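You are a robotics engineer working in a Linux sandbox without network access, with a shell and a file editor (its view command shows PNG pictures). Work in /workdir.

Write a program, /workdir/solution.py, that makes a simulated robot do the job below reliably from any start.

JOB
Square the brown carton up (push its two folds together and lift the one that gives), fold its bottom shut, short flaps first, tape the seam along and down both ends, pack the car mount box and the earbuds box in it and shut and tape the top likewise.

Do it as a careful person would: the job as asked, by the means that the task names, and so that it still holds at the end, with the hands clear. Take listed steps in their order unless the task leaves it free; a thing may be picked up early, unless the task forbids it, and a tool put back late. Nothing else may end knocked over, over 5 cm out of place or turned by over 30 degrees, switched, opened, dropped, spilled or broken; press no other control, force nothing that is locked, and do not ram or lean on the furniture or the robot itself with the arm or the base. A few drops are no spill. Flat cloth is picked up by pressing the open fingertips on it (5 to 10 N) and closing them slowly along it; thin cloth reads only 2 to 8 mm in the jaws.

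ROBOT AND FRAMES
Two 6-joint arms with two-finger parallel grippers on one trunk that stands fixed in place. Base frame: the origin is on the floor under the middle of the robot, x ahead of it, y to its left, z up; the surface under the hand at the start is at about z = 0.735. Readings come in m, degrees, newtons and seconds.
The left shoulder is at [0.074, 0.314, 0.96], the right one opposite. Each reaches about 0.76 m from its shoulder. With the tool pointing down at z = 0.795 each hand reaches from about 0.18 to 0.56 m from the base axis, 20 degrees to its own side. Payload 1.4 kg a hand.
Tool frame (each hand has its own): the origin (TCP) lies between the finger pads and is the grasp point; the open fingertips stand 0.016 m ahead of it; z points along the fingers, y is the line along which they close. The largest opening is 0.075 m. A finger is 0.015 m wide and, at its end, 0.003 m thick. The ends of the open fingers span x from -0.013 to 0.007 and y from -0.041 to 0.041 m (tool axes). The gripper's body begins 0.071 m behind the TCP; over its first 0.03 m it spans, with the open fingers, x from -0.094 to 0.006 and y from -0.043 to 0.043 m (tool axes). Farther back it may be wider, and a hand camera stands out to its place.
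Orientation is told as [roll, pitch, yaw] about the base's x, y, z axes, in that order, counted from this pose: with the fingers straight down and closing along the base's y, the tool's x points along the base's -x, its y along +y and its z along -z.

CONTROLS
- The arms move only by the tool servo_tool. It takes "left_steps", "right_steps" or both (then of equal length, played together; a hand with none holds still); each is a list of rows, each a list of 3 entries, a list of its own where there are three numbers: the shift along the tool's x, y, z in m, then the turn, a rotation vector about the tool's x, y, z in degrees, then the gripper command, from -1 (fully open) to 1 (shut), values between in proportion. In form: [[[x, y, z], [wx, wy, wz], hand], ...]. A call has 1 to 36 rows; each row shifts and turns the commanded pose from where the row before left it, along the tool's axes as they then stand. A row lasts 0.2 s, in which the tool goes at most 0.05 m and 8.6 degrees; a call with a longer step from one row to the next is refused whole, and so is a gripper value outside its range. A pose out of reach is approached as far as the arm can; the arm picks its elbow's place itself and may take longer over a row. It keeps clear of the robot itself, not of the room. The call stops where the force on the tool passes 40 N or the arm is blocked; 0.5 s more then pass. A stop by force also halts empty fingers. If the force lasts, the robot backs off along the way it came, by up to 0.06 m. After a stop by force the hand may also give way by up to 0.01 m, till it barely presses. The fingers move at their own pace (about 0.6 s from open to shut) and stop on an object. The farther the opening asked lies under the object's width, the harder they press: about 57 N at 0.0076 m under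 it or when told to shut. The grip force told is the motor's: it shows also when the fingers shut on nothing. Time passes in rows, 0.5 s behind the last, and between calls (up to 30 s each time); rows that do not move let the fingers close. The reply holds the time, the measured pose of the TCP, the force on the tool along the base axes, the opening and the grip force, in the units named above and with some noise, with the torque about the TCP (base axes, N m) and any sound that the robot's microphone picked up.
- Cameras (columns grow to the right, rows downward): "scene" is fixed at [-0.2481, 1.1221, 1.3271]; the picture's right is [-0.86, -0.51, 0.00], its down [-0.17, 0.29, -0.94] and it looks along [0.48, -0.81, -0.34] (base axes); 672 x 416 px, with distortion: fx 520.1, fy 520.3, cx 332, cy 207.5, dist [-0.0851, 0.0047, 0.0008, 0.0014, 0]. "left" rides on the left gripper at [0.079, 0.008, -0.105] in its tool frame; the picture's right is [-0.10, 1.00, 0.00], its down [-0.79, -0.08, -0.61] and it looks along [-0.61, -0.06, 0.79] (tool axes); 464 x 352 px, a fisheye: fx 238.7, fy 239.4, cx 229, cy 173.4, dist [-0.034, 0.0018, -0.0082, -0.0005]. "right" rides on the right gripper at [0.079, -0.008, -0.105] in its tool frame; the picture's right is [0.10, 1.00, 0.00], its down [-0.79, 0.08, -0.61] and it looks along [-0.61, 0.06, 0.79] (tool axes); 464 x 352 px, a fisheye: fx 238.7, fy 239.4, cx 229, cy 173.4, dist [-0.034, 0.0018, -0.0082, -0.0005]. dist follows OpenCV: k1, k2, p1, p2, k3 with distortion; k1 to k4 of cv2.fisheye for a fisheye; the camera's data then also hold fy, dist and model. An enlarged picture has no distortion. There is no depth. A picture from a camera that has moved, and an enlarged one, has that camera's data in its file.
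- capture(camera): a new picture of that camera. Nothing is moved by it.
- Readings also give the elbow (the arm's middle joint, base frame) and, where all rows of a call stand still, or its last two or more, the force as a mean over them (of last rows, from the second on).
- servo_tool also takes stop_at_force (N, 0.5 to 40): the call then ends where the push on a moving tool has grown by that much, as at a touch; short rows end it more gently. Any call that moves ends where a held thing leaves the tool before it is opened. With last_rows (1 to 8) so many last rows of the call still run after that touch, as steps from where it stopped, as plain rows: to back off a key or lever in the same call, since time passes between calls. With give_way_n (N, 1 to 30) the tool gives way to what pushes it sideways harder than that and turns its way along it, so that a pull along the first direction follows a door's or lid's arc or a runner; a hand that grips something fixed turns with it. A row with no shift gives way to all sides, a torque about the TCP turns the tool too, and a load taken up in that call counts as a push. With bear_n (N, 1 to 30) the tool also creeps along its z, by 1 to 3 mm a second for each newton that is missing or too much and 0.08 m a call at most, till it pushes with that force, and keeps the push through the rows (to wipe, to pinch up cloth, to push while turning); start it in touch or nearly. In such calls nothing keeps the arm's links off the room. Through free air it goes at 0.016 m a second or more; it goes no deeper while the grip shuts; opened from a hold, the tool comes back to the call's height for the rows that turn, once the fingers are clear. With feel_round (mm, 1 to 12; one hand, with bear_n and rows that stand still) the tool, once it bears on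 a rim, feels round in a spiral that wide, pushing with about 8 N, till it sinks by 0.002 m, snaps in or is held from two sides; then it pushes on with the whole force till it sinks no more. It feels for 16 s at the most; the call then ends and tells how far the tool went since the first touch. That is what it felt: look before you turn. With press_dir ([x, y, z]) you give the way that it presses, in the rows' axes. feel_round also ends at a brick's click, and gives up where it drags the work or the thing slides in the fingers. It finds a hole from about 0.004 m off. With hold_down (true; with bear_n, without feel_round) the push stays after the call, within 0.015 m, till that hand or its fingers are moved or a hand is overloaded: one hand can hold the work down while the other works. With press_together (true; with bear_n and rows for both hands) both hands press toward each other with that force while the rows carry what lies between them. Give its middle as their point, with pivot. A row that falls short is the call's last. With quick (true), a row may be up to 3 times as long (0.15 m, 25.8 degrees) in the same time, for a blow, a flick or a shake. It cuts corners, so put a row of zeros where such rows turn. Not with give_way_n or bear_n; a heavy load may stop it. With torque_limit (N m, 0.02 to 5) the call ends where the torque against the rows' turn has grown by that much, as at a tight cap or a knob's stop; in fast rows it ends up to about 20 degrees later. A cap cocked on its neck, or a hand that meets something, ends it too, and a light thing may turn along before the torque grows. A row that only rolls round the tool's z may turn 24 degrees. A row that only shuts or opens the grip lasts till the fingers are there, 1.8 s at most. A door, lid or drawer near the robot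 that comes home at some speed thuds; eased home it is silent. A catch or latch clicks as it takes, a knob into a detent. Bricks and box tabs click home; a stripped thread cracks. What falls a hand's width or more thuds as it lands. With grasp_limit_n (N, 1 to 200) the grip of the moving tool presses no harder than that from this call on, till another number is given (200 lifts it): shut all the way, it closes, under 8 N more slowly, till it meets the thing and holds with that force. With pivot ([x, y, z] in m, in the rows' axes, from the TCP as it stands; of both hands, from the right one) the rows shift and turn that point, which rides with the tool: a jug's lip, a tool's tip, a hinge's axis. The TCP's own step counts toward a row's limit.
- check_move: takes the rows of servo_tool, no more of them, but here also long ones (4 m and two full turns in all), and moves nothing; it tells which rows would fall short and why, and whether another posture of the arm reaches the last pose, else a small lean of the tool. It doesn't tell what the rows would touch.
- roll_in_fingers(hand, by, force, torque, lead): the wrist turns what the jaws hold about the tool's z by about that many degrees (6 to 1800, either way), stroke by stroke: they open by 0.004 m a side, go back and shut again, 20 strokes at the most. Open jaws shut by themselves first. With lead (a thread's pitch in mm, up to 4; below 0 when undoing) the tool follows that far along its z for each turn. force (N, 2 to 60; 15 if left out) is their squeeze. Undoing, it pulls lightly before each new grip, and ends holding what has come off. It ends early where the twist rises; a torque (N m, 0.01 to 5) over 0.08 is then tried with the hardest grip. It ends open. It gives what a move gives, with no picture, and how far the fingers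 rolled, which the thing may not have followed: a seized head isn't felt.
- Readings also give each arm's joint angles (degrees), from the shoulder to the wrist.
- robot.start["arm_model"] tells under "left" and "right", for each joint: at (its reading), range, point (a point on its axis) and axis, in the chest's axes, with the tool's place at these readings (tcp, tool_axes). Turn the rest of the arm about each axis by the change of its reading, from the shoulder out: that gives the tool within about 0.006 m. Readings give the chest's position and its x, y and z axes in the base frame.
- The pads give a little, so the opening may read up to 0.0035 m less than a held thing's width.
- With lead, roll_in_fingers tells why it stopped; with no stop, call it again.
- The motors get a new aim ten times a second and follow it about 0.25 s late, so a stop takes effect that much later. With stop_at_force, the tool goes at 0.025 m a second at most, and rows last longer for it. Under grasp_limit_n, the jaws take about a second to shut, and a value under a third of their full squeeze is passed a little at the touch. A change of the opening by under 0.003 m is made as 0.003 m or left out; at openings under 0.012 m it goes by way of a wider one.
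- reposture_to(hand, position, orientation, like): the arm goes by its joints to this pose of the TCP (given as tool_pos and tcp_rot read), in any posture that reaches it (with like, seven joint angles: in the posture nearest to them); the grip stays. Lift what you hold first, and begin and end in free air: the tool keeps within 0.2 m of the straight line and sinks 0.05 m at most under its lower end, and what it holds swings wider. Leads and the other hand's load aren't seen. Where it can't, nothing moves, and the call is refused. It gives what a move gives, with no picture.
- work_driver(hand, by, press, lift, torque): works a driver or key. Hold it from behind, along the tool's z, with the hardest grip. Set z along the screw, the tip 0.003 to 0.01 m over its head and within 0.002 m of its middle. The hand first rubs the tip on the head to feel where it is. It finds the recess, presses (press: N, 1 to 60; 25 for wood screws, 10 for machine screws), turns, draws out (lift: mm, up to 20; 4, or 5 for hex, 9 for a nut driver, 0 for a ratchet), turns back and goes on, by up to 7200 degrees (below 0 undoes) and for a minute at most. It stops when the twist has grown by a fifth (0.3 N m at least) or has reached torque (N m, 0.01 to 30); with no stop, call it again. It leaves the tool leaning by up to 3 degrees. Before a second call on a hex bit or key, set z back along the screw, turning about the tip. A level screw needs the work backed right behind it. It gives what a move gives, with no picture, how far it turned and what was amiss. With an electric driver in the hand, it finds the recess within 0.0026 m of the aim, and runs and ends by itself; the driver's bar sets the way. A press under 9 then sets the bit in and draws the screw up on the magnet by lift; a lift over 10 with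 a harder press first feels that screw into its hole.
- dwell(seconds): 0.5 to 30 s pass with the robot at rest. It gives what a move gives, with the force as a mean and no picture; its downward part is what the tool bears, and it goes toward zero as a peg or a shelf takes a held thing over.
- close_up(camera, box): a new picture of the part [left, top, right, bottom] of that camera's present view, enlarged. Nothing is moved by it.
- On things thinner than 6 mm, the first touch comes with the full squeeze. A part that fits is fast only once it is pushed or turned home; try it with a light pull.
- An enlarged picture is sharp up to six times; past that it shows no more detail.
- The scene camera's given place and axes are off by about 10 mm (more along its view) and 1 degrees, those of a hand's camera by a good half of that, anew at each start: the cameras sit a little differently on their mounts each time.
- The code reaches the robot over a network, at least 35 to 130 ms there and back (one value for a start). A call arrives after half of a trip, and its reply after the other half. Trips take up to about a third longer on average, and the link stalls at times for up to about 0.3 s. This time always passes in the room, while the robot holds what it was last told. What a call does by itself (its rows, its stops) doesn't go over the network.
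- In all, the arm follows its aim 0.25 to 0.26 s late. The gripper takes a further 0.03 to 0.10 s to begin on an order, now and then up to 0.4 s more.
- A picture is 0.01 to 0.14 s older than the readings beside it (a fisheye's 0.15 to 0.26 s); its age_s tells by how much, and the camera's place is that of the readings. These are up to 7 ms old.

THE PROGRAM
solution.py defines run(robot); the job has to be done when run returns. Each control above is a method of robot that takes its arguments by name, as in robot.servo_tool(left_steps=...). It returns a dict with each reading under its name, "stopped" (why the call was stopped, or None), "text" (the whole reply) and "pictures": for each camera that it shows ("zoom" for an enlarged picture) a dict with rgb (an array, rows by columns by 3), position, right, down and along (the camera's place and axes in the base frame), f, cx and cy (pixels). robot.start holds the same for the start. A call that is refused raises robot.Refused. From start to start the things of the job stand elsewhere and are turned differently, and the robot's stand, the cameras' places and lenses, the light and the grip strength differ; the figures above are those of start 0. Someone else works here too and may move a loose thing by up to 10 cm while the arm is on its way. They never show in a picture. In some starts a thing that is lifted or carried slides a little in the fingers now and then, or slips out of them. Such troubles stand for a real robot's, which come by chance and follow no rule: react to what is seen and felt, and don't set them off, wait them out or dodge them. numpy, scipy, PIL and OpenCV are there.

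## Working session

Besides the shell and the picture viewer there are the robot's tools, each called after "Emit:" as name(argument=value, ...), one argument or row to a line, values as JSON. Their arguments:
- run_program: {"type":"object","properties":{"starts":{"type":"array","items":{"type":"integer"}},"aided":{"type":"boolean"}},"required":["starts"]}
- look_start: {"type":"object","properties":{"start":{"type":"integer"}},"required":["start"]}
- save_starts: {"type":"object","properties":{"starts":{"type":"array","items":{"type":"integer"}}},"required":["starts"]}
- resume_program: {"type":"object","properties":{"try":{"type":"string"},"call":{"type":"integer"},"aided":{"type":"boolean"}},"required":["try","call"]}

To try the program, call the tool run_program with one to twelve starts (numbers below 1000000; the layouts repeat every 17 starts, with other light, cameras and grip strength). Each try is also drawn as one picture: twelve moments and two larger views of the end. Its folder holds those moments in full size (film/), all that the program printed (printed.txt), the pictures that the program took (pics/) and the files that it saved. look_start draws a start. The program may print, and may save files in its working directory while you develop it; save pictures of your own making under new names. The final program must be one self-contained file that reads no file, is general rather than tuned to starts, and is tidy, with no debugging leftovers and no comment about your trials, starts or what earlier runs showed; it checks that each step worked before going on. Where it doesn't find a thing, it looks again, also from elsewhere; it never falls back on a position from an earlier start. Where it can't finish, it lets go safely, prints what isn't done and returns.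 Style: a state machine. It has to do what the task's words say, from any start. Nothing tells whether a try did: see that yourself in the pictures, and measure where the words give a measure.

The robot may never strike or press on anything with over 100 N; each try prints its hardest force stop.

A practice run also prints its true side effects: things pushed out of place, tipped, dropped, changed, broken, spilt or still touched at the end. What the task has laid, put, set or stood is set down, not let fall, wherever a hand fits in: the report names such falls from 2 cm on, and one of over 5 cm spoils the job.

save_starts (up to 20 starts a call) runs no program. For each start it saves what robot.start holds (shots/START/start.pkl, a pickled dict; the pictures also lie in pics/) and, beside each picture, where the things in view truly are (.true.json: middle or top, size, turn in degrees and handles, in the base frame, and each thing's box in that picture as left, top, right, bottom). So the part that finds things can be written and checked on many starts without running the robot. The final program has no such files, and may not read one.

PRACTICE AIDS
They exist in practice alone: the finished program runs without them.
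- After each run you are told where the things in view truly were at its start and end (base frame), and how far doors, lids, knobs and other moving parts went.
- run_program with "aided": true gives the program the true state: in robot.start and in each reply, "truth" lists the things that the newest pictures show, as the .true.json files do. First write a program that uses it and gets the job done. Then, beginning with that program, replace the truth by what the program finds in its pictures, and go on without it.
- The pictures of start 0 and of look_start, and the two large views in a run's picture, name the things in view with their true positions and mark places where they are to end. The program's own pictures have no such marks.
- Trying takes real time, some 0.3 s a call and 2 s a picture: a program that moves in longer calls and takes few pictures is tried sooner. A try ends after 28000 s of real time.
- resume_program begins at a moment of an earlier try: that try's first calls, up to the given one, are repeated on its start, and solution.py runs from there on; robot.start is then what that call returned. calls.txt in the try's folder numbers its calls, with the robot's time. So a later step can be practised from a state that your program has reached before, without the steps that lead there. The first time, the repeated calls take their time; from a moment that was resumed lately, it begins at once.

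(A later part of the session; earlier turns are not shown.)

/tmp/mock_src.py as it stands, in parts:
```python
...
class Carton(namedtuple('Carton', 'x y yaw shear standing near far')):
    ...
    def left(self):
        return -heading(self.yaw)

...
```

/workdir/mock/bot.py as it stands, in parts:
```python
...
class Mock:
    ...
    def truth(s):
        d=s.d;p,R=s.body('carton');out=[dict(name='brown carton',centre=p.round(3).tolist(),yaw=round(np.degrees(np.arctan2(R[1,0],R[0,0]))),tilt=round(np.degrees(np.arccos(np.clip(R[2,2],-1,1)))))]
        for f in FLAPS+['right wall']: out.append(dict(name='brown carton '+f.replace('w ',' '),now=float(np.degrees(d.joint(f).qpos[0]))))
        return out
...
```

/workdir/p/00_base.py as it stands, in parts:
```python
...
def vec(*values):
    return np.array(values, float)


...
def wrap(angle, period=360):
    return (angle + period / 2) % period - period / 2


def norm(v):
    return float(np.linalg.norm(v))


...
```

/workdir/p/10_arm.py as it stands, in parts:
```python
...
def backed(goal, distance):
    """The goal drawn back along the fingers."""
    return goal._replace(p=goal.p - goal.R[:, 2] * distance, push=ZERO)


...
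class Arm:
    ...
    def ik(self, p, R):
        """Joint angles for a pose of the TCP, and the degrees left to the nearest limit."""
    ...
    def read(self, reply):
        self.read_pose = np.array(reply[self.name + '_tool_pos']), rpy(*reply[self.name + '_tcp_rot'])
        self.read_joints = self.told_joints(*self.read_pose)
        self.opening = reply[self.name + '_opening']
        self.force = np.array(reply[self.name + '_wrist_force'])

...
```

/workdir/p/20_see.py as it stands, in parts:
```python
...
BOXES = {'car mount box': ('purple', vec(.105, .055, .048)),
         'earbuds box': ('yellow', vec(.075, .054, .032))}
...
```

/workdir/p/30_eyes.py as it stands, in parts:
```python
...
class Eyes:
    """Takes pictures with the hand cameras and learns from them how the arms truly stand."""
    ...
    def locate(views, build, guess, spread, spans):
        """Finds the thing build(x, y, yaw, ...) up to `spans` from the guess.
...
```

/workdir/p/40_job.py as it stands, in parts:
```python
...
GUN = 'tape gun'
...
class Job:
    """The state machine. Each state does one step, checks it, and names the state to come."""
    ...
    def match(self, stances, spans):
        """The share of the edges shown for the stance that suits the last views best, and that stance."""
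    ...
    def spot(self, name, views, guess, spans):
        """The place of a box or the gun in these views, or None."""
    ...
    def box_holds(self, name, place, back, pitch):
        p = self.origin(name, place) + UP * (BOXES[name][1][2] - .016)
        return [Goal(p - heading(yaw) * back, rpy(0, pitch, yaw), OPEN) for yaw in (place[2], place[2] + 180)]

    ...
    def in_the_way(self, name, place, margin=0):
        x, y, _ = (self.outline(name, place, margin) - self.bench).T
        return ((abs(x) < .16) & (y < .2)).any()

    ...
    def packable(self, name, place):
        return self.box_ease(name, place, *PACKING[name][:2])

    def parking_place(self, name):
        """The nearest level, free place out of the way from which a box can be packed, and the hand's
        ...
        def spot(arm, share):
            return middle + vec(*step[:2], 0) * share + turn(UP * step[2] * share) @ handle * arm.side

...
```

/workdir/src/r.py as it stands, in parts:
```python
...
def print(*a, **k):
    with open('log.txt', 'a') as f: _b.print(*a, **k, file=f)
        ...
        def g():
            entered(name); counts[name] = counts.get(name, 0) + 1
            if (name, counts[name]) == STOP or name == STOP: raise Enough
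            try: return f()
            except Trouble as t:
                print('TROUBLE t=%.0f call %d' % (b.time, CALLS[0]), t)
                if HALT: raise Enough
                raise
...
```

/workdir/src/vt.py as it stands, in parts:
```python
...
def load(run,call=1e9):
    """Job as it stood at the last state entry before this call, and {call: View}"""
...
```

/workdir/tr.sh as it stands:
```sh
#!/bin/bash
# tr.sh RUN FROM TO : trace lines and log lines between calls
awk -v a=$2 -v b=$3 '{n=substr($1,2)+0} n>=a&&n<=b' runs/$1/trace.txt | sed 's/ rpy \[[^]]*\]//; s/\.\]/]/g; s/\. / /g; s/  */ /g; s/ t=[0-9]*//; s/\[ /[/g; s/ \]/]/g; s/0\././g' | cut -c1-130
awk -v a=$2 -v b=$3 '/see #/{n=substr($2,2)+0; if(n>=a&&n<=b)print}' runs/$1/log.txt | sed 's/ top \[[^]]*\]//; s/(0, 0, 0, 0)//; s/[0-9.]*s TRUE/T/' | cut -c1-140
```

View /workdir/v/a.png

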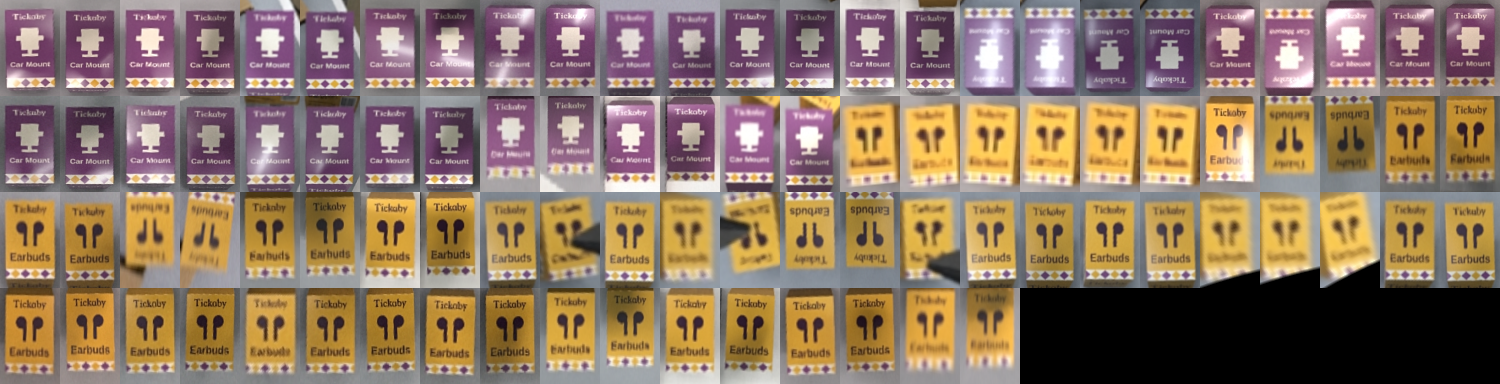

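```bash
cd /workdir && cat > src/sq.py <<'E'
# sq.py RUN... : compact view of the square state
import re,sys,glob,numpy as np
for run in sys.argv[1:]:
  for d in sorted(glob.glob(f'/workdir/runs/{run}')):
    print('##',d.split('/')[-1]); cur={}; last=None
    for l in open(d+'/trace.txt'):
        m=re.match(r'#(\d+) t=(\d+) (square|crack\w*):(\d+) (\w) n=(\d+) p \[([^\]]*)\] rpy \[([^\]]*)\] err \[([^\]]*)\] rot \[[^\]]*\] F \[([^\]]*)\] o \S+ L(\S+)',l)
        if not m: continue
        p,e,F=(np.array(m[k].split(),float) for k in (7,9,10)); cur[m[5]]=(p,e,F)
        if m[5]=='r' and 'l' in cur:
            L,R=cur['l'],cur['r']
            if R[0][2]>.8 and last is None or abs(R[2][1])<.0: continue
            last=1
            print('  #%s span %3.0f  L x%3.0f y%4.0f z%3.0f Fy%3.0f | R x%3.0f y%4.0f z%3.0f err %s F %s L%s'%(m[1],np.linalg.norm(L[0]-R[0])*1e3,L[0][0]*1e3,L[0][1]*1e3,L[0][2]*1e3-741,L[2][1],R[0][0]*1e3,R[0][1]*1e3,R[0][2]*1e3-741,R[1].astype(int),R[2].astype(int),m[11]))
E
python3 src/sq.py 082_start{0,5,10,13,12} | head -90
```

```text
## 082_start0
  #39 span 409  L x439 y 108 z 18 Fy  1 | R x436 y-301 z 16 err [-3 -1 -2] F [-1  0  2] L6/1
  #40 span 414  L x437 y 111 z -1 Fy  0 | R x435 y-303 z  0 err [-3 -3  2] F [-2  0  8] L20/1
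  #41 span 372  L x437 y 111 z -1 Fy  0 | R x434 y-261 z  8 err [-1  7  5] F [ 3 -2 -2] L9/1
  #42 span 366  L x437 y 107 z  1 Fy  6 | R x434 y-258 z 20 err [-1  2  2] F [ 3 -8 -2] L32/5
  #43 span 365  L x437 y 107 z  1 Fy  8 | R x434 y-256 z 39 err [-1  3  2] F [ -1 -10  -1] L42/7
  #44 span 362  L x437 y 106 z  1 Fy  8 | R x436 y-251 z 59 err [2 6 2] F [  0 -10   0] L49/8
  #45 span 354  L x437 y 106 z  1 Fy 11 | R x437 y-241 z 72 err [ 3 15 11] F [  2 -12   2] L48/9
  #46 span 349  L x437 y 105 z  2 Fy 14 | R x437 y-235 z 81 err [ 2 20 16] F [ -4 -13   4] L52/10
  #47 span 200  L x436 y 109 z  0 Fy  3 | R x440 y -38 z136 err [ 4 21 21] F [-2 -1  4] L26/4
  #49 span 312  L x436 y 109 z  0 Fy  3 | R x438 y-168 z143 err [ 3  6 18] F [3 0 2] L13/2
  #50 span 375  L x438 y 182 z143 Fy  0 | R x434 y-182 z231 err [-2  3  1] F [ 0  1 -1] L8/1
## 082_start5
  #63 span 409  L x426 y  50 z 19 Fy  0 | R x447 y-358 z 16 err [-1  0 -2] F [-3  2  1] L6/1
  #64 span 417  L x423 y  56 z -3 Fy  1 | R x445 y-360 z -2 err [-3 -1  0] F [-4  2  6] L19/1
  #65 span 375  L x423 y  56 z -3 Fy  1 | R x442 y-318 z  4 err [-1  7  2] F [-3 -1  0] L11/1
  #66 span 370  L x423 y  54 z  0 Fy  4 | R x441 y-315 z 17 err [-1  3  0] F [ 2 -7  0] L35/5
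  #67 span 368  L x423 y  54 z  0 Fy  6 | R x440 y-312 z 37 err [-3  4  0] F [-1 -9 -1] L44/7
  #68 span 366  L x424 y  53 z  0 Fy  8 | R x441 y-308 z 60 err [-1  6  4] F [  0 -10  -1] L51/9
  #69 span 365  L x424 y  53 z  0 Fy 11 | R x442 y-306 z 65 err [-1  7  5] F [  3 -14   0] L61/11
  #70 span 363  L x424 y  52 z  1 Fy 12 | R x441 y-304 z 68 err [-1  8  4] F [  2 -16   1] L71/13
  #71 span 362  L x424 y  52 z  1 Fy 17 | R x441 y-302 z 73 err [-1 10  6] F [  1 -18   1] L79/16
  #72 span 360  L x424 y  51 z  1 Fy 16 | R x441 y-300 z 78 err [-1 11  6] F [  3 -21   2] L89/18
  #73 span 358  L x424 y  51 z  1 Fy 18 | R x441 y-298 z 81 err [-1 12  6] F [  2 -22   3] L97/20
  #74 span 356  L x424 y  50 z  1 Fy 21 | R x441 y-295 z 87 err [-1 14  8] F [  0 -24   4] L105/21
  #75 span 212  L x427 y  68 z -1 Fy  8 | R x441 y-111 z112 err [ 8  3 -4] F [ 2 -1  1] L14/4
  #77 span 322  L x427 y  68 z -1 Fy  8 | R x437 y-229 z123 err [-2  0 -2] F [-4  1  0] L1/0
  #78 span 380  L x421 y 131 z145 Fy  0 | R x440 y-238 z235 err [1 1 5] F [-4  2 -2] L1/0
## 082_start10
  #84 span 407  L x422 y  62 z 16 Fy  0 | R x423 y-345 z 16 err [-1  1 -2] F [0 0 1] L6/1
  #85 span 415  L x419 y  67 z -1 Fy  2 | R x422 y-348 z -2 err [-2 -1  0] F [-1  0  7] L18/1
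  #86 span 376  L x419 y  67 z -1 Fy  2 | R x423 y-309 z  4 err [1 4 3] F [ 4 -4 -1] L11/1
  #87 span 370  L x418 y  63 z  2 Fy  4 | R x421 y-306 z 22 err [1 2 3] F [ 2 -8  0] L32/5
  #88 span 368  L x418 y  63 z  2 Fy  8 | R x420 y-303 z 41 err [0 3 3] F [ 0 -9 -1] L41/7
  #89 span 367  L x418 y  63 z  2 Fy  8 | R x424 y-299 z 62 err [3 5 4] F [ -3 -10   1] L49/9
  #90 span 365  L x418 y  62 z  2 Fy 10 | R x425 y-297 z 68 err [4 6 6] F [  0 -13   0] L58/11
  #91 span 364  L x418 y  61 z  2 Fy 15 | R x426 y-296 z 73 err [5 7 7] F [  5 -16   0] L67/14
  #92 span 363  L x418 y  61 z  3 Fy 15 | R x424 y-294 z 78 err [4 8 8] F [ -2 -16   1] L75/15
  #93 span 362  L x418 y  61 z  3 Fy 18 | R x424 y-292 z 82 err [3 9 9] F [  3 -20   2] L83/17
  #94 span 361  L x418 y  65 z  1 Fy  1 | R x428 y-284 z 92 err [ 7 17 15] F [-3  0  0] L0/0
  #112 span 392  L x429 y  62 z 83 Fy  1 | R x425 y-330 z 78 err [-9  9 -2] F [-8  2  1] L11/2
  #113 span 392  L x426 y  62 z 21 Fy  0 | R x425 y-330 z 13 err [-10   9  -5] F [0 0 2] L9/1
  #114 span 396  L x420 y  66 z -1 Fy  2 | R x425 y-330 z -2 err [-9  9  0] F [-3  0  8] L22/3
  #115 span 364  L x420 y  66 z -1 Fy  2 | R x419 y-298 z  3 err [-5 -2  1] F [ 4 -9 -1] L18/1
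  #116 span 356  L x419 y  64 z  2 Fy  6 | R x420 y-291 z 23 err [-7  6  5] F [ 2 -9  0] L29/4
  #117 span 347  L x419 y  63 z  2 Fy  9 | R x420 y-281 z 48 err [-6 15 11] F [  2 -10   1] L28/4
  #118 span 305  L x421 y  48 z  7 Fy  6 | R x416 y-249 z 74 err [-11  44  18] F [ 1 -6  0] L12/1
  #119 span 232  L x421 y  53 z  1 Fy  6 | R x431 y-143 z124 err [  7 -28   8] F [ -1 -12   7] L39/5
  #121 span 306  L x421 y  53 z  1 Fy  6 | R x421 y-227 z125 err [-5  4  0] F [-6  0 -2] L6/2
  #122 span 373  L x422 y 126 z154 Fy -1 | R x425 y-239 z233 err [-1  2  3] F [-1  1 -1] L5/3
  #180 span 391  L x429 y  65 z 84 Fy -1 | R x439 y-326 z 75 err [-6 10 -5] F [-3  1  2] L13/2
  #181 span 390  L x428 y  65 z 20 Fy -1 | R x434 y-325 z 15 err [-11  11  -3] F [0 1 1] L11/1
  #182 span 394  L x425 y  69 z -1 Fy  2 | R x431 y-325 z -2 err [-13  11   0] F [-3  1  8] L24/4
  #183 span 348  L x425 y  69 z -1 Fy  2 | R x422 y-279 z  6 err [-7 12  5] F [ 1 -5  0] L10/2
  #184 span 303  L x423 y  56 z  3 Fy  3 | R x433 y-245 z 33 err [-6 32 15] F [ 0 -3  1] L8/2
  #185 span 190  L x424 y  50 z  1 Fy  2 | R x425 y -98 z120 err [-4 10  5] F [-2 -1  2] L13/2
  #187 span 296  L x424 y  50 z  1 Fy  2 | R x430 y-218 z126 err [-4  5  1] F [-1  1  0] L6/2
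  #188 span 374  L x423 y 130 z146 Fy -1 | R x434 y-232 z238 err [0 1 9] F [-4  1 -2] L1/2
  #226 span 392  L x432 y  64 z 85 Fy -0 | R x449 y-328 z 75 err [-8  8 -5] F [-8  2  0] L9/2
  #227 span 390  L x430 y  63 z 20 Fy -0 | R x447 y-327 z 12 err [-9 10 -6] F [0 1 2] L9/1
  #228 span 396  L x426 y  68 z -1 Fy  1 | R x447 y-327 z -2 err [-9 10  0] F [-2  0  8] L23/3
  #229 span 350  L x426 y  68 z -1 Fy  1 | R x439 y-282 z  7 err [-6 10  6] F [-1 -4  0] L10/2
  #230 span 305  L x422 y  55 z  2 Fy  3 | R x440 y-248 z 32 err [-8 33 14] F [ 6 -5 -1] L6/1
  #231 span 189  L x423 y  48 z  0 Fy  1 | R x428 y -99 z119 err [-5  9  3] F [-1 -2  2] L12/2
  #233 span 294  L x423 y  48 z  0 Fy  1 | R x436 y-218 z124 err [-4  6 -1] F [-4  2 -1] L7/2
  #234 span 373  L x419 y 128 z147 Fy -1 | R x441 y-234 z236 err [0 0 7] F [-7  1 -2] L3/2
## 082_start13
  #72 span 411  L x441 y  58 z 19 Fy  0 | R x446 y-353 z 15 err [-2 -1 -3] F [ 1 -1  1] L5/1
  #73 span 417  L x437 y  63 z -5 Fy  0 | R x445 y-354 z  2 err [-3 -2  4] F [0 0 8] L22/1
  #74 span 374  L x437 y  63 z -5 Fy  0 | R x444 y-311 z  8 err [-1  8  3] F [ 2 -1 -2] L10/1
  #75 span 368  L x436 y  59 z -2 Fy  4 | R x441 y-308 z 19 err [-1  3  4] F [ 4 -8 -1] L32/5
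  #76 span 366  L x436 y  59 z -3 Fy  7 | R x442 y-305 z 36 err [-1  4  2] F [ 0 -9 -2] L43/7
  #77 span 365  L x436 y  59 z -2 Fy  9 | R x445 y-301 z 59 err [2 5 5] F [  2 -10  -1] L50/9
  #78 span 364  L x436 y  59 z -2 Fy 11 | R x444 y-299 z 62 err [2 7 4] F [  2 -14  -1] L60/11
  #79 span 363  L x436 y  58 z -2 Fy 12 | R x444 y-298 z 68 err [1 8 6] F [  5 -16   0] L69/13
  #80 span 361  L x437 y  58 z -2 Fy 15 | R x444 y-295 z 72 err [ 1 10  6] F [  2 -19   2] L77/15
  #81 span 359  L x437 y  57 z -2 Fy 18 | R x443 y-293 z 76 err [ 1 11  7] F [ -2 -19   1] L86/17
  #82 span 358  L x436 y  57 z -2 Fy 19 | R x443 y-291 z 80 err [ 1 12  7] F [ -2 -21   3] L95/19
  #83 span 355  L x436 y  56 z -2 Fy 21 | R x443 y-289 z 83 err [ 0 13  6] F [  0 -24   2] L104/21
  #84 span 361  L x438 y  97 z -3 Fy  0 | R x506 y-236 z120 err [  67 -128    4] F [ 0 -2  2] L0/0
## 082_start12
  #81 span 408  L x434 y  69 z 20 Fy  0 | R x436 y-339 z 16 err [-2  2 -2] F [0 1 0] L5/1
  #82 span 415  L x430 y  74 z  0 Fy  1 | R x436 y-341 z -1 err [-2 -1  1] F [ 2 -1  5] L19/1
  #83 span 377  L x430 y  74 z  0 Fy  1 | R x435 y-303 z  5 err [0 3 4] F [ 2 -3  0] L12/1
  #84 span 372  L x429 y  71 z  2 Fy  4 | R x435 y-300 z 21 err [-1  2  2] F [ 3 -7 -2] L33/5
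  #85 span 370  L x429 y  70 z  2 Fy  7 | R x436 y-298 z 42 err [1 4 3] F [ 3 -8 -2] L42/7
  #86 span 369  L x430 y  70 z  3 Fy  6 | R x439 y-294 z 62 err [3 5 4] F [  0 -10   0] L51/9
  #87 span 367  L x429 y  69 z  3 Fy 10 | R x440 y-292 z 68 err [4 6 5] F [  2 -13   1] L60/11
  #88 span 366  L x429 y  69 z  3 Fy 14 | R x440 y-290 z 74 err [5 8 8] F [  5 -15   1] L69/13
  #89 span 349  L x429 y  67 z  4 Fy 15 | R x440 y-272 z 88 err [ 5 24 18] F [  2 -14   6] L61/12
```

```bash
cd /workdir && python3 src/sq.py 082_start12 | tail -5; ./tr.sh 082_start12 89 104 | grep -v "look:\|^#9[4-9]\|^#10"; python3 src/sq.py 082_start4 | head -9; grep "see #" runs/082_start4/log.txt | sed -n 5,12p | cut -c1-150; for s in 0 1 2 5 7 8 14 16; do grep -A1 "== ease" runs/082_start$s/log.txt | grep "see #" | sed 's/ top \[[^]]*\]//; s/(0, 0, 0, 0)//' | cut -c1-120; done; cat src/split.py
```

```text
  #88 span 366  L x429 y  69 z  3 Fy 14 | R x440 y-290 z 74 err [5 8 8] F [  5 -15   1] L69/13
  #89 span 349  L x429 y  67 z  4 Fy 15 | R x440 y-272 z 88 err [ 5 24 18] F [  2 -14   6] L61/12
  #90 span 206  L x429 y  73 z  1 Fy  3 | R x437 y -83 z135 err [ 5 14 19] F [-1 -1  7] L29/4
  #92 span 315  L x429 y  73 z  1 Fy  3 | R x442 y-208 z142 err [ 8  5 17] F [-1 -1  7] L21/4
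  #93 span 374  L x431 y 145 z148 Fy -1 | R x432 y-219 z235 err [-2  3  5] F [-5  1 -2] L4/0
#89 square:1194 l n=1 p [.429 .067 .745] err [-0 -8 4] rot [-1 -0 -0] F [2 15 -4] o .000 L78/15
#89 square:1194 r n=1 p [.44 -.272 .829] err [5 24 18] rot [5 -0 -1] F [2 -14 6] o .000 L61/12
#90 square:1207 l n=16 p [.429 .073 .742] err [-1 6 -3] rot [1 1 1] F [-0 3 6] o .000 L14/0
#90 square:1207 r n=16 p [.437 -.083 .876] err [5 14 19] rot [4 -2 -0] F [-1 -1 7] o .000 L29/4
#92 square:1210 r n=7 p [.442 -.208 .883] err [8 5 17] rot [3 -2 -1] F [-1 -1 7] o .000 L21/4
#93 square:1211 l n=6 p [.431 .145 .889] err [3 -1 4] rot [-0 -1 -0] F [-0 -1 -3] o .000 L9/1
#93 square:1211 r n=6 p [.432 -.219 .976] err [-2 3 5] rot [1 -0 0] F [-5 1 -2] o .000 L4/0
  see #96 q=0.82 (0.381 -0.112 yaw -59 sh 60 ly ) T [ 0.389 -0.113  0.811] yaw -60 wall 62 {'fb': 1}
  see #104 q=0.89 (0.361 -0.082 yaw -59 sh 92 ly ) T [ 0.37 -0.08  0.82] yaw -60 wall 92 {'kb': -1, 'fb': 1, 'lb': 1}
## 082_start4
  #104 span 413  L x419 y  62 z 18 Fy  1 | R x426 y-351 z 16 err [ 0 -1 -2] F [0 0 1] L6/1
  #105 span 420  L x415 y  67 z -2 Fy  2 | R x425 y-353 z -3 err [-1 -3 -1] F [2 0 7] L16/1
  #106 span 377  L x415 y  67 z -2 Fy  2 | R x422 y-310 z  4 err [-2  8  4] F [ 4 -2 -1] L9/1
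  #107 span 333  L x413 y  51 z  2 Fy  0 | R x414 y-281 z 28 err [-6 28 11] F [ 3 -2 -3] L7/0
  #108 span 193  L x411 y  50 z -1 Fy -0 | R x412 y-106 z113 err [-4  7 -2] F [-1 -1  1] L5/1
  #110 span 305  L x411 y  50 z -1 Fy -0 | R x416 y-228 z124 err [-1  0 -1] F [-4  1  0] L1/0
  #111 span 381  L x414 y 131 z145 Fy -2 | R x416 y-240 z230 err [-1 -1  0] F [-3  1 -3] L9/1
  #135 span 409  L x423 y  68 z 79 Fy  1 | R x428 y-341 z 80 err [-1 -1  0] F [-5  3  1] L2/1
  see #114 q=0.00 (0.415 -0.064 yaw -89 sh 80 ly (0, 0, 0, 0)) 3.6s TRUE [ 0.43  -0.137  0.748] yaw -89 top [ 1.    0.02 -0.  ] wall 2 {}
  see #117 q=0.00 (0.415 -0.064 yaw -89 sh 80 ly (0, 0, 0, 0)) 3.3s TRUE [ 0.43  -0.137  0.748] yaw -89 top [ 1.    0.02 -0.  ] wall 2 {}
  see #120 q=0.00 (0.415 -0.064 yaw -89 sh 80 ly (0, 0, 0, 0)) 5.4s TRUE [ 0.43  -0.137  0.748] yaw -89 top [ 1.    0.02 -0.  ] wall 2 {}
  see #123 q=0.00 (0.415 -0.064 yaw -89 sh 80 ly (0, 0, 0, 0)) 5.6s TRUE [ 0.43  -0.137  0.748] yaw -89 top [ 1.    0.02 -0.  ] wall 2 {}
  see #131 q=0.97 (0.423 -0.133 yaw -89 sh 2 ly (0, 0, 0, 0)) 1.4s TRUE [ 0.43  -0.137  0.748] yaw -89 top [ 1.    0.02 -0.  ] wall 2 {}
  see #134 q=0.95 (0.425 -0.135 yaw -89 sh 2 ly (0, 0, 0, 0)) 0.2s TRUE [ 0.43  -0.136  0.747] yaw -89 top [1.   0.02 0.01] wall 2 {}
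  see #150 q=0.87 (0.427 -0.067 yaw -88 sh 67 ly (0, 0, 0, 0)) 1.1s TRUE [ 0.429 -0.07   0.813] yaw -89 top [1.   0.02 0.  ] wall 66 {}
  see #158 q=0.76 (0.422 -0.035 yaw -89 sh 93 ly (0, 0, 0, 0)) 3.7s TRUE [ 0.428 -0.036  0.82 ] yaw -89 top [ 1.    0.02 -0.  ] wall 92 {}
  see #53 q=0.85 (0.446 -0.030 yaw -89 sh 71 ly ) 1.2s TRUE [ 0.437 -0.021  0.815] yaw -90 wall 69 {}
  see #76 q=0.84 (0.449 -0.066 yaw -85 sh 68 ly ) 1.2s TRUE [ 0.462 -0.06   0.814] yaw -85 wall 67 {}
  see #80 q=0.86 (0.437 -0.006 yaw -90 sh 68 ly ) 1.1s TRUE [ 0.445 -0.01   0.814] yaw -91 wall 67 {}
  see #81 q=0.87 (0.448 -0.082 yaw -89 sh 67 ly ) 1.3s TRUE [ 0.457 -0.081  0.814] yaw -89 wall 67 {'fb': 1}
  see #60 q=0.88 (0.454 -0.022 yaw -90 sh 69 ly ) 1.2s TRUE [ 0.462 -0.02   0.814] yaw -90 wall 68 {}
  see #89 q=0.85 (0.446 -0.055 yaw -89 sh 69 ly ) 1.2s TRUE [ 0.449 -0.048  0.814] yaw -88 wall 68 {'lt': 1}
  see #88 q=0.78 (0.427 -0.076 yaw -90 sh 67 ly ) 3.4s TRUE [ 0.417 -0.072  0.814] yaw -90 wall 67 {}
  see #172 q=0.83 (0.452 -0.076 yaw -95 sh 70 ly ) 1.2s TRUE [ 0.448 -0.072  0.814] yaw -95 wall 69 {'fb': 1, 'ft': 1}

import sys as _sys2
SPLIT = '%s'
_move0 = Body.move
def _split_move(self, routes, *a, **k):
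    f = _sys2._getframe(1)
    while f.f_code.co_name in ('move', 'fly', '_dev_move', 'insist'): f = f.f_back
    if f.f_code.co_name not in SPLIT.split('|') or k.get('by_joints'): return _move0(self, routes, *a, **k)
    routes = {arm: [r] if isinstance(r, Goal) else r for arm, r in routes.items()}
    for i in range(max(map(len, routes.values()))):
        _move0(self, {arm: r[min(i, len(r) - 1)] for arm, r in routes.items()}, *a, **k)
        cap(self); print('   step #%%d' %% CALLS[0], f.f_lineno, i, truth_line(self), ' '.join('%%s %%s F%%s' %% (arm.name[0], arm.pose()[0], arm.force.round()) for arm in routes))
Body.move = _split_move
```

```bash
cd /workdir && python3 - <<'E'
import re,glob,numpy as np
for d in sorted(glob.glob('runs/082_start*')):
    last={}; out=[]
    for l in open(d+'/log.txt'):
        m=re.match(r'  spot #(\d+) (.*?) (None|\[[^\]]*\]) \(\[([^\]]*)\], (\S+)\)',l)
        if m:
            c,n,p=int(m[1]),m[2],np.array(m[4].split(','),float)
            if n in last and c-last[n][0]<=4 and np.linalg.norm(p-last[n][1])>.01: out.append((c,n,(p-last[n][1]).round(3).tolist()))
            if m[3]=='None': out.append((c,n[:3],'None'))
            last[n]=(c,p)
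    print(d[9:],out)
E
grep "spot #" runs/082_start0/log.txt | cut -c1-110 | sed -n '1,9p;22,32p'; ./tr.sh 082_start0 305 323 | cut -c1-110
```

```text
start0 [(293, 'ear', 'None'), (297, 'ear', 'None'), (301, 'ear', 'None'), (305, 'ear', 'None'), (309, 'ear', 'None'), (313, 'ear', 'None')]
start1 []
start10 []
start12 []
start13 []
start14 [(560, 'tap', 'None')]
start16 [(20, 'car', 'None'), (24, 'car', 'None'), (46, 'ear', 'None'), (53, 'ear', 'None'), (56, 'ear', 'None'), (60, 'ear', 'None'), (82, 'earbuds box', [0.023, -0.045, 0.0]), (99, 'ear', 'None'), (102, 'ear', 'None'), (106, 'ear', 'None'), (108, 'ear', 'None'), (112, 'ear', 'None'), (114, 'ear', 'None')]
start2 [(22, 'car', 'None'), (27, 'car', 'None')]
start4 [(38, 'earbuds box', [-0.012, -0.021, 0.0]), (51, 'ear', 'None')]
start5 []
start7 []
start8 []
  spot #17 car mount box [  0.346   0.266 131.944] ([0.335, 0.272, 0.765], -138.0)
  spot #17 earbuds box [ 0.565  0.271 83.888] ([0.555, 0.281, 0.757], 176.0)
  spot #18 tape gun [ 0.403 -0.476 10.896] ([0.39, -0.47, 0.77], 10.0)
  spot #20 car mount box [  0.345   0.268 131.136] ([0.335, 0.272, 0.765], -138.0)
  spot #22 car mount box [  0.345   0.267 132.171] ([0.335, 0.272, 0.765], -138.0)
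  spot #105 tape gun [ 0.406 -0.476 11.011] ([0.39, -0.47, 0.77], 10.0)
  spot #107 tape gun [ 0.405 -0.473 10.199] ([0.39, -0.47, 0.77], 10.0)
  spot #127 tape gun [ 0.389 -0.441 54.754] ([0.381, -0.44, 0.77], 55.0)
  spot #129 tape gun [ 0.393 -0.44  55.852] ([0.381, -0.44, 0.77], 55.0)
  spot #309 earbuds box None ([0.555, 0.281, 0.757], 176.0)
  spot #311 earbuds box [ 0.561  0.275 89.47 ] ([0.555, 0.281, 0.757], 176.0)
  spot #313 earbuds box None ([0.555, 0.281, 0.757], 176.0)
  spot #315 earbuds box [ 0.561  0.274 89.084] ([0.555, 0.281, 0.757], 176.0)
  spot #317 earbuds box [ 0.565  0.272 85.734] ([0.555, 0.281, 0.757], 176.0)
  spot #358 tape gun [ 0.393 -0.439 54.734] ([0.384, -0.438, 0.77], 55.0)
  spot #360 tape gun [ 0.395 -0.438 55.289] ([0.384, -0.438, 0.77], 55.0)
  spot #434 tape gun [ 0.39  -0.442 55.377] ([0.381, -0.441, 0.77], 56.0)
  spot #436 tape gun [ 0.391 -0.44  55.751] ([0.381, -0.441, 0.77], 56.0)
  spot #480 tape gun [ 0.394 -0.44  59.86 ] ([0.384, -0.441, 0.77], 59.0)
  spot #482 tape gun [ 0.393 -0.437 59.351] ([0.384, -0.441, 0.77], 59.0)
#306 search:983 l n=12 p [.346 .302 .976] err [1 0 0] rot [1 0 -0] F [4 1 2] o .075 L4/1
#308 pick:1002 l n=12 p [.562 .254 .864] err [1 -0 -3] rot [0 0 -0] F [-10 0 -1] o .075 L3/0
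#310 search:983 l n=12 p [.346 .303 .977] err [1 1 1] rot [1 0 0] F [4 0 2] o .075 L2/0
#312 pick:1002 l n=12 p [.561 .256 .867] err [-0 2 -0] rot [0 0 -0] F [-8 0 -1] o .075 L5/0
#314 search:983 l n=12 p [.345 .302 .975] err [1 0 -0] rot [1 0 -0] F [4 -1 1] o .075 L4/1
#316 pick:1002 l n=12 p [.56 .255 .864] err [-1 1 -3] rot [0 0 -0] F [-11 0 -2] o .075 L1/1
#318 clear_hands:1570 l n=1 p [.561 .254 .86] err [0 -2 -4] rot [0 0 -0] F [0 0 1] o .075 L6/1
#319 clear_hands:1570 l n=1 p [.559 .251 .855] err [-2 -3 -5] rot [-0 1 -0] F [-4 0 -1] o .075 L4/0
#320 clear_hands:1570 l n=1 p [.559 .248 .852] err [-0 -2 -3] rot [0 0 -0] F [0 1 1] o .075 L6/0
#321 look:904 l n=20 p [.278 .244 1.098] err [-0 1 0] rot [-0 0 -0] F [4 -1 2] o .075 L3/1
#321 look:904 r n=20 p [.277 -.199 1.1] err [-1 -2 3] rot [0 -0 0] F [-4 -2 -3] o .075 L4/1
  see #323 q=0.78 (0.406 0.019 yaw -96 sh 89 UP ) T [0.398 0.027 0.793] yaw 83 wall 88 {'kb': 90, 'fb': 90, 'l
```

```bash
cd /workdir && grep -n '!!' runs/082_start0/log.txt | head; grep -A12 "== make_room" runs/082_start0/log.txt | cut -c1-150; cat > /tmp/t1.py <<'E'
exec(open('/workdir/src/vt.py').read())
job,V=load('082_start0',20)
n='earbuds box'; pl=job.places[n]; print(pl, job.packable(n,pl), job.in_the_way(n,pl), job.left.shift, job.left.offset)
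for h in job.box_holds(n,pl,.02,0): print(h.p,[job.left.ik(g.p-g.R@g.at,g.R) for g in (h,backed(h,.11))])
print(job.board)
print(job.parking_place(n))
E
python3 /tmp/t1.py; ./tr.sh 082_start0 19 34 | cut -c1-100
```

```text
60:!! reach left [0.462 0.169 0.986] [  78.  -24. -161.] [  -5.    6.  128.    8.   14. -116.] 1.6
82:!! reach left [0.562 0.264 0.853] [ -0.   0. 133.] [  1.  46.  66.  68.  90. 134.] -16.0
85:!! reach left [0.56  0.255 0.904] [ 0. -0. 89.] [ 1. 58. 32. 90. 90. 89.] -2.2
86:!! reach left [0.56  0.255 0.944] [ 0. -0. 89.] [  1.  63.  14. 103.  90.  89.] -20.4
87:!! reach left [0.559 0.251 0.895] [ 1. -1. 88.] [ 1. 59. 32. 90. 91. 89.] -1.8
== make_room t=20 call 18
  spot #20 car mount box [  0.345   0.268 131.136] ([0.335, 0.272, 0.765], -138.0)
  spot #22 car mount box [  0.345   0.267 132.171] ([0.335, 0.272, 0.765], -138.0)
== place_flat t=56 call 34
  see #37 q=0.88 (0.440 -0.096 yaw -90 sh 2 ly (0, 0, 0, 0)) 1.2s TRUE [ 0.435 -0.085  0.747] yaw -90 top [ 1.   -0.    0.01] wall 2 {}
== square t=58 call 37
== ease_creases t=91 call 50
  see #53 q=0.85 (0.446 -0.030 yaw -89 sh 71 ly (0, 0, 0, 0)) 1.2s TRUE [ 0.437 -0.021  0.815] yaw -90 top [ 1.    0.01 -0.  ] wall 69 {}
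  see #61 q=0.84 (0.444 -0.000 yaw -90 sh 91 ly (0, 0, 0, 0)) 1.2s TRUE [0.436 0.006 0.82 ] yaw -90 top [1.   0.01 0.  ] wall 92 {}
== tip_up t=126 call 61
  see #72 q=0.81 (0.441 0.002 yaw -87 sh 94 UP (0, 0, 0, 0)) 1.2s TRUE [0.434 0.009 0.867] yaw -86 top [ 0.  0. -1.] wall 84 {'ft': 2}
== fold_short_flaps t=148 call 72
  see #81 q=0.81 (0.445 0.003 yaw -87 sh 93 UP (0, 97, 0, 97)) 1.3s TRUE [0.436 0.008 0.867] yaw -86 top [-0. -0. -1.] wall 88 {'kb': -2, 'kt': 2, 'fb
[ 0.565  0.271 83.888] 7.550358350327826 False [0.012 0.002 0.001] [-0.461  0.436  0.288 -0.488 -3.249  2.56 ]
[0.563 0.251 0.757] [(array([ 0.844, 62.13 , 58.089, 59.781, 90.   , 84.732]), np.float64(28.21874357488707)), (array([ 0.844, 58.06 , 40.633, 81.307, 90.   , 84.732]), np.float64(6.692654692914687))]
[0.567 0.291 0.757] [(array([  6.406,  61.517,  59.293,  59.19 ,  90.   , -89.706]), np.float64(28.293791401374747)), (array([  6.406,  57.092,  42.458,  80.45 ,  90.   , -89.706]), np.float64(7.550358350327826))]
[ 0.489 -0.093 -0.653]
(array([ 0.56,  0.27, 90.  ]), 0)
#19 pick:1002 l n=8 p [.348 .266 .884] err [1 -0 1] rot [-0 -0 0] F [-1 -1 1] o .075 L2/1
#21 pick:1002 l n=2 p [.345 .271 .83] err [-0 3 2] rot [0 -0 0] F [-2 1 2] o .075 L6/0
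#23 pick:1011 l n=2 p [.345 .27 .8] err [1 3 2] rot [0 0 0] F [-0 1 2] o .075 L6/0
#24 pick:1012 l n=1 p [.345 .269 .797] err [-0 2 -1] rot [0 0 0] F [-0 1 1] o .075 L5/0
#25 pick:1013 l n=3 p [.343 .268 .77] err [-2 1 -3] rot [0 0 0] F [0 0 2] o .075 L3/0
#26 pick:1014 l n=6 p [.343 .268 .77] err [-2 1 -3] rot [0 0 0] F [1 0 3] o .054 L3/0
#27 shift:1059 l n=4 p [.342 .269 .849] err [-1 1 -1] rot [0 -0 0] F [-1 1 -4] o .054 L10/1
#28 put:1051 l n=7 p [.34 .269 .81] err [-1 -1 -1] rot [0 0 0] F [2 -1 -0] o .054 L2/0
#29 let_go:1041 l n=3 p [.338 .27 .759] err [-2 0 -2] rot [0 -0 0] F [1 -1 1] o .054 L2/0
#30 let_go:1042 l n=1 p [.337 .27 .759] err [-3 0 -2] rot [0 0 0] F [-2 0 -1] o .054 L0/0
#31 let_go:1043 l n=3 p [.342 .269 .745] err [2 -1 4] rot [0 -0 0] F [-0 0 5] o .054 L8/0
#32 let_go:1046 l n=1 p [.342 .269 .744] err [2 -1 3] rot [0 -0 0] F [1 0 6] o .054 L10/1
#33 let_go:1047 l n=4 p [.337 .27 .738] err [-3 0 -3] rot [0 1 0] F [0 -0 1] o .075 L3/0
#34 put:1054 l n=4 p [.341 .269 .851] err [0 -1 -0] rot [0 -1 1] F [0 2 -3] o .075 L8/0
```

```bash
cd /workdir && cat > src/spots2.py <<'E'
# regression of Job.spot on all single views with truth in the given runs; prints only the bad ones
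exec(open('/workdir/src/vt.py').read())
import re
from multiprocessing import Pool
def one(run):
    rng=np.random.default_rng(0); out=[]
    job,V=load(run); log=open(glob.glob(f'/workdir/runs/{run}*')[0]+'/log.txt').read(); offs={}
    for m in re.finditer(r'spot #(\d+) (tape gun|car mount box|earbuds box)',log):
        c,name=int(m[1]),m[2]; v=V[c]
        if name==GUN and not os.environ.get('GUN'): continue
        vs=[V[k] for k in sorted(V) if k<=18 and V[k].arm is (job.right if name==GUN else job.left)] if c<=18 else [v]
        T=next((t for w in vs for k,t in w.truth.items() if name in k),None)
        if not T: continue
        t=vec(*(T['handles'][0] if name==GUN else T['centre'])[:2],T['yaw']-90*(name!=GUN))
        guess,spans=(t+rng.uniform(-1,1,3)*(.06,.06,25),(.12,.12,40)) if c>18 else ((.38,-.56,10),(.2,.27,60)) if name==GUN else ((.42,.17,0),(.25,.3,175))
        q=[0,0]
        def L(*a):
            r=Eyes.locate(*a); q[:]=r[1],r[0][3]-a[2][3]; return r
        job.eyes.locate=L; t0=time.time()
        p=job.spot(name,vs,guess,spans)
        out.append((run,c,name,q[0],q[1],None if p is None else np.r_[(p-t)[:2]*1000,wrap(p[2]-t[2])],time.time()-t0))
    return out
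R=sum(Pool(2).map(one,[os.path.basename(d) for r in sys.argv[1:] for d in sorted(glob.glob('/workdir/runs/'+r))]),[])
for run in sorted({r[0] for r in R}):
  for name in (*BOXES,GUN):
    S=[r for r in R if r[0]==run and r[2]==name]
    if not S: continue
    E=np.array([r[5] for r in S if r[5] is not None]); med=np.median(E,0)
    bad=[(r[1],round(r[3],2),None if r[5] is None else (r[5]-med).round().astype(int).tolist()) for r in S if r[5] is None or (abs(r[5]-med)>(5,5,4)).any() or r[3]<.55]
    print(run,name[:3],len(S),'med',med.round(),'qmin %.2f'%min(r[3] for r in S),'t %.1f'%max(r[6] for r in S),bad or '')
E
time python3 src/spots2.py '082_start*' 2>&1 | sed 's/np.float64//g'
```

```text
082_start0 car 5 med [10. -6. -0.] qmin 0.63 t 18.9 
082_start0 ear 14 med [10. -8. -1.] qmin 0.00 t 19.6 [(293, 0, None), (297, 0, None), (301, 0, None), (315, (0.75), [-3, 0, -6])]
082_start1 car 3 med [-13.  -6.   0.] qmin 0.84 t 21.1 
082_start1 ear 3 med [-12.  -5.   0.] qmin 0.78 t 15.8 [(17, (0.78), [1, 0, 178])]
082_start10 car 3 med [-7. -0. -1.] qmin 0.50 t 14.2 [(20, (0.5), [0, 3, 0])]
082_start10 ear 3 med [-6. -0.  0.] qmin 0.79 t 14.7 
082_start12 car 3 med [-7.  2. -0.] qmin 0.42 t 14.9 [(20, (0.5), [1, 0, 1]), (22, (0.42), None)]
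082_start12 ear 3 med [-9. -0.  0.] qmin 0.00 t 20.2 [(38, 0, None)]
082_start13 car 3 med [-9. -0. -0.] qmin 0.86 t 15.1 
082_start13 ear 3 med [-7. -2. -3.] qmin 0.71 t 12.0 [(17, (0.71), [4, -4, -175]), (38, (0.78), [-2, 6, 0])]
082_start14 car 5 med [10. -3. -0.] qmin 0.64 t 22.3 
082_start14 ear 5 med [13. -6. -0.] qmin 0.80 t 12.9 
082_start16 car 7 med [ 5. -4. -0.] qmin 0.46 t 12.7 [(20, (0.46), [-1, 22, 2]), (22, (0.48), [0, 2, 1]), (26, (0.48), [-1, 1, 0])]
082_start16 ear 28 med [ 3. -3. -1.] qmin 0.00 t 11.2 [(44, 0, None), (49, (0.4), None), (53, 0, None), (58, (0.64), [0, 3, -5]), (60, (0.38), None), (62, (0.55), [-1, -3, -9]), (64, (0.42), None), (82, 0, None), (97, 0, None), (104, (0.61), [-8, -1, -9]), (110, (0.77), [-5, 0, 4]), (112, 0, None), (114, (0.48), [13, -4, 12]), (116, (0.78), [-6, 3, -1]), (120, (0.43), None)]
082_start2 car 8 med [-10.   3.   0.] qmin 0.57 t 13.0 
082_start2 ear 3 med [-9.  7.  0.] qmin 0.80 t 8.8 
082_start4 car 5 med [-2.  0.  0.] qmin 0.60 t 8.2 
082_start4 ear 9 med [-0.  1. -0.] qmin 0.40 t 11.6 [(38, (0.78), [11, 19, -4]), (51, (0.52), [1, 2, 8]), (402, (0.4), None)]
082_start5 car 5 med [-10.  -1.   0.] qmin 0.51 t 13.5 [(20, (0.79), [0, 6, 0]), (22, (0.51), [3, -6, -1]), (315, (0.53), [-3, -1, 2])]
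082_start5 ear 5 med [-9.  2. -0.] qmin 0.76 t 19.9 
082_start7 car 5 med [-11.   5.   1.] qmin 0.83 t 12.5 [(17, (0.94), [0, -5, 0])]
082_start7 ear 3 med [-12.   3.  -1.] qmin 0.79 t 11.8 
082_start8 car 3 med [ 3. -8. -0.] qmin 0.75 t 15.2 
082_start8 ear 3 med [  8. -10.  -2.] qmin 0.66 t 14.3 [(17, (0.66), [-7, 0, -1])]
real	3m24.006s
user	6m39.697s
sys	0m5.208s
```

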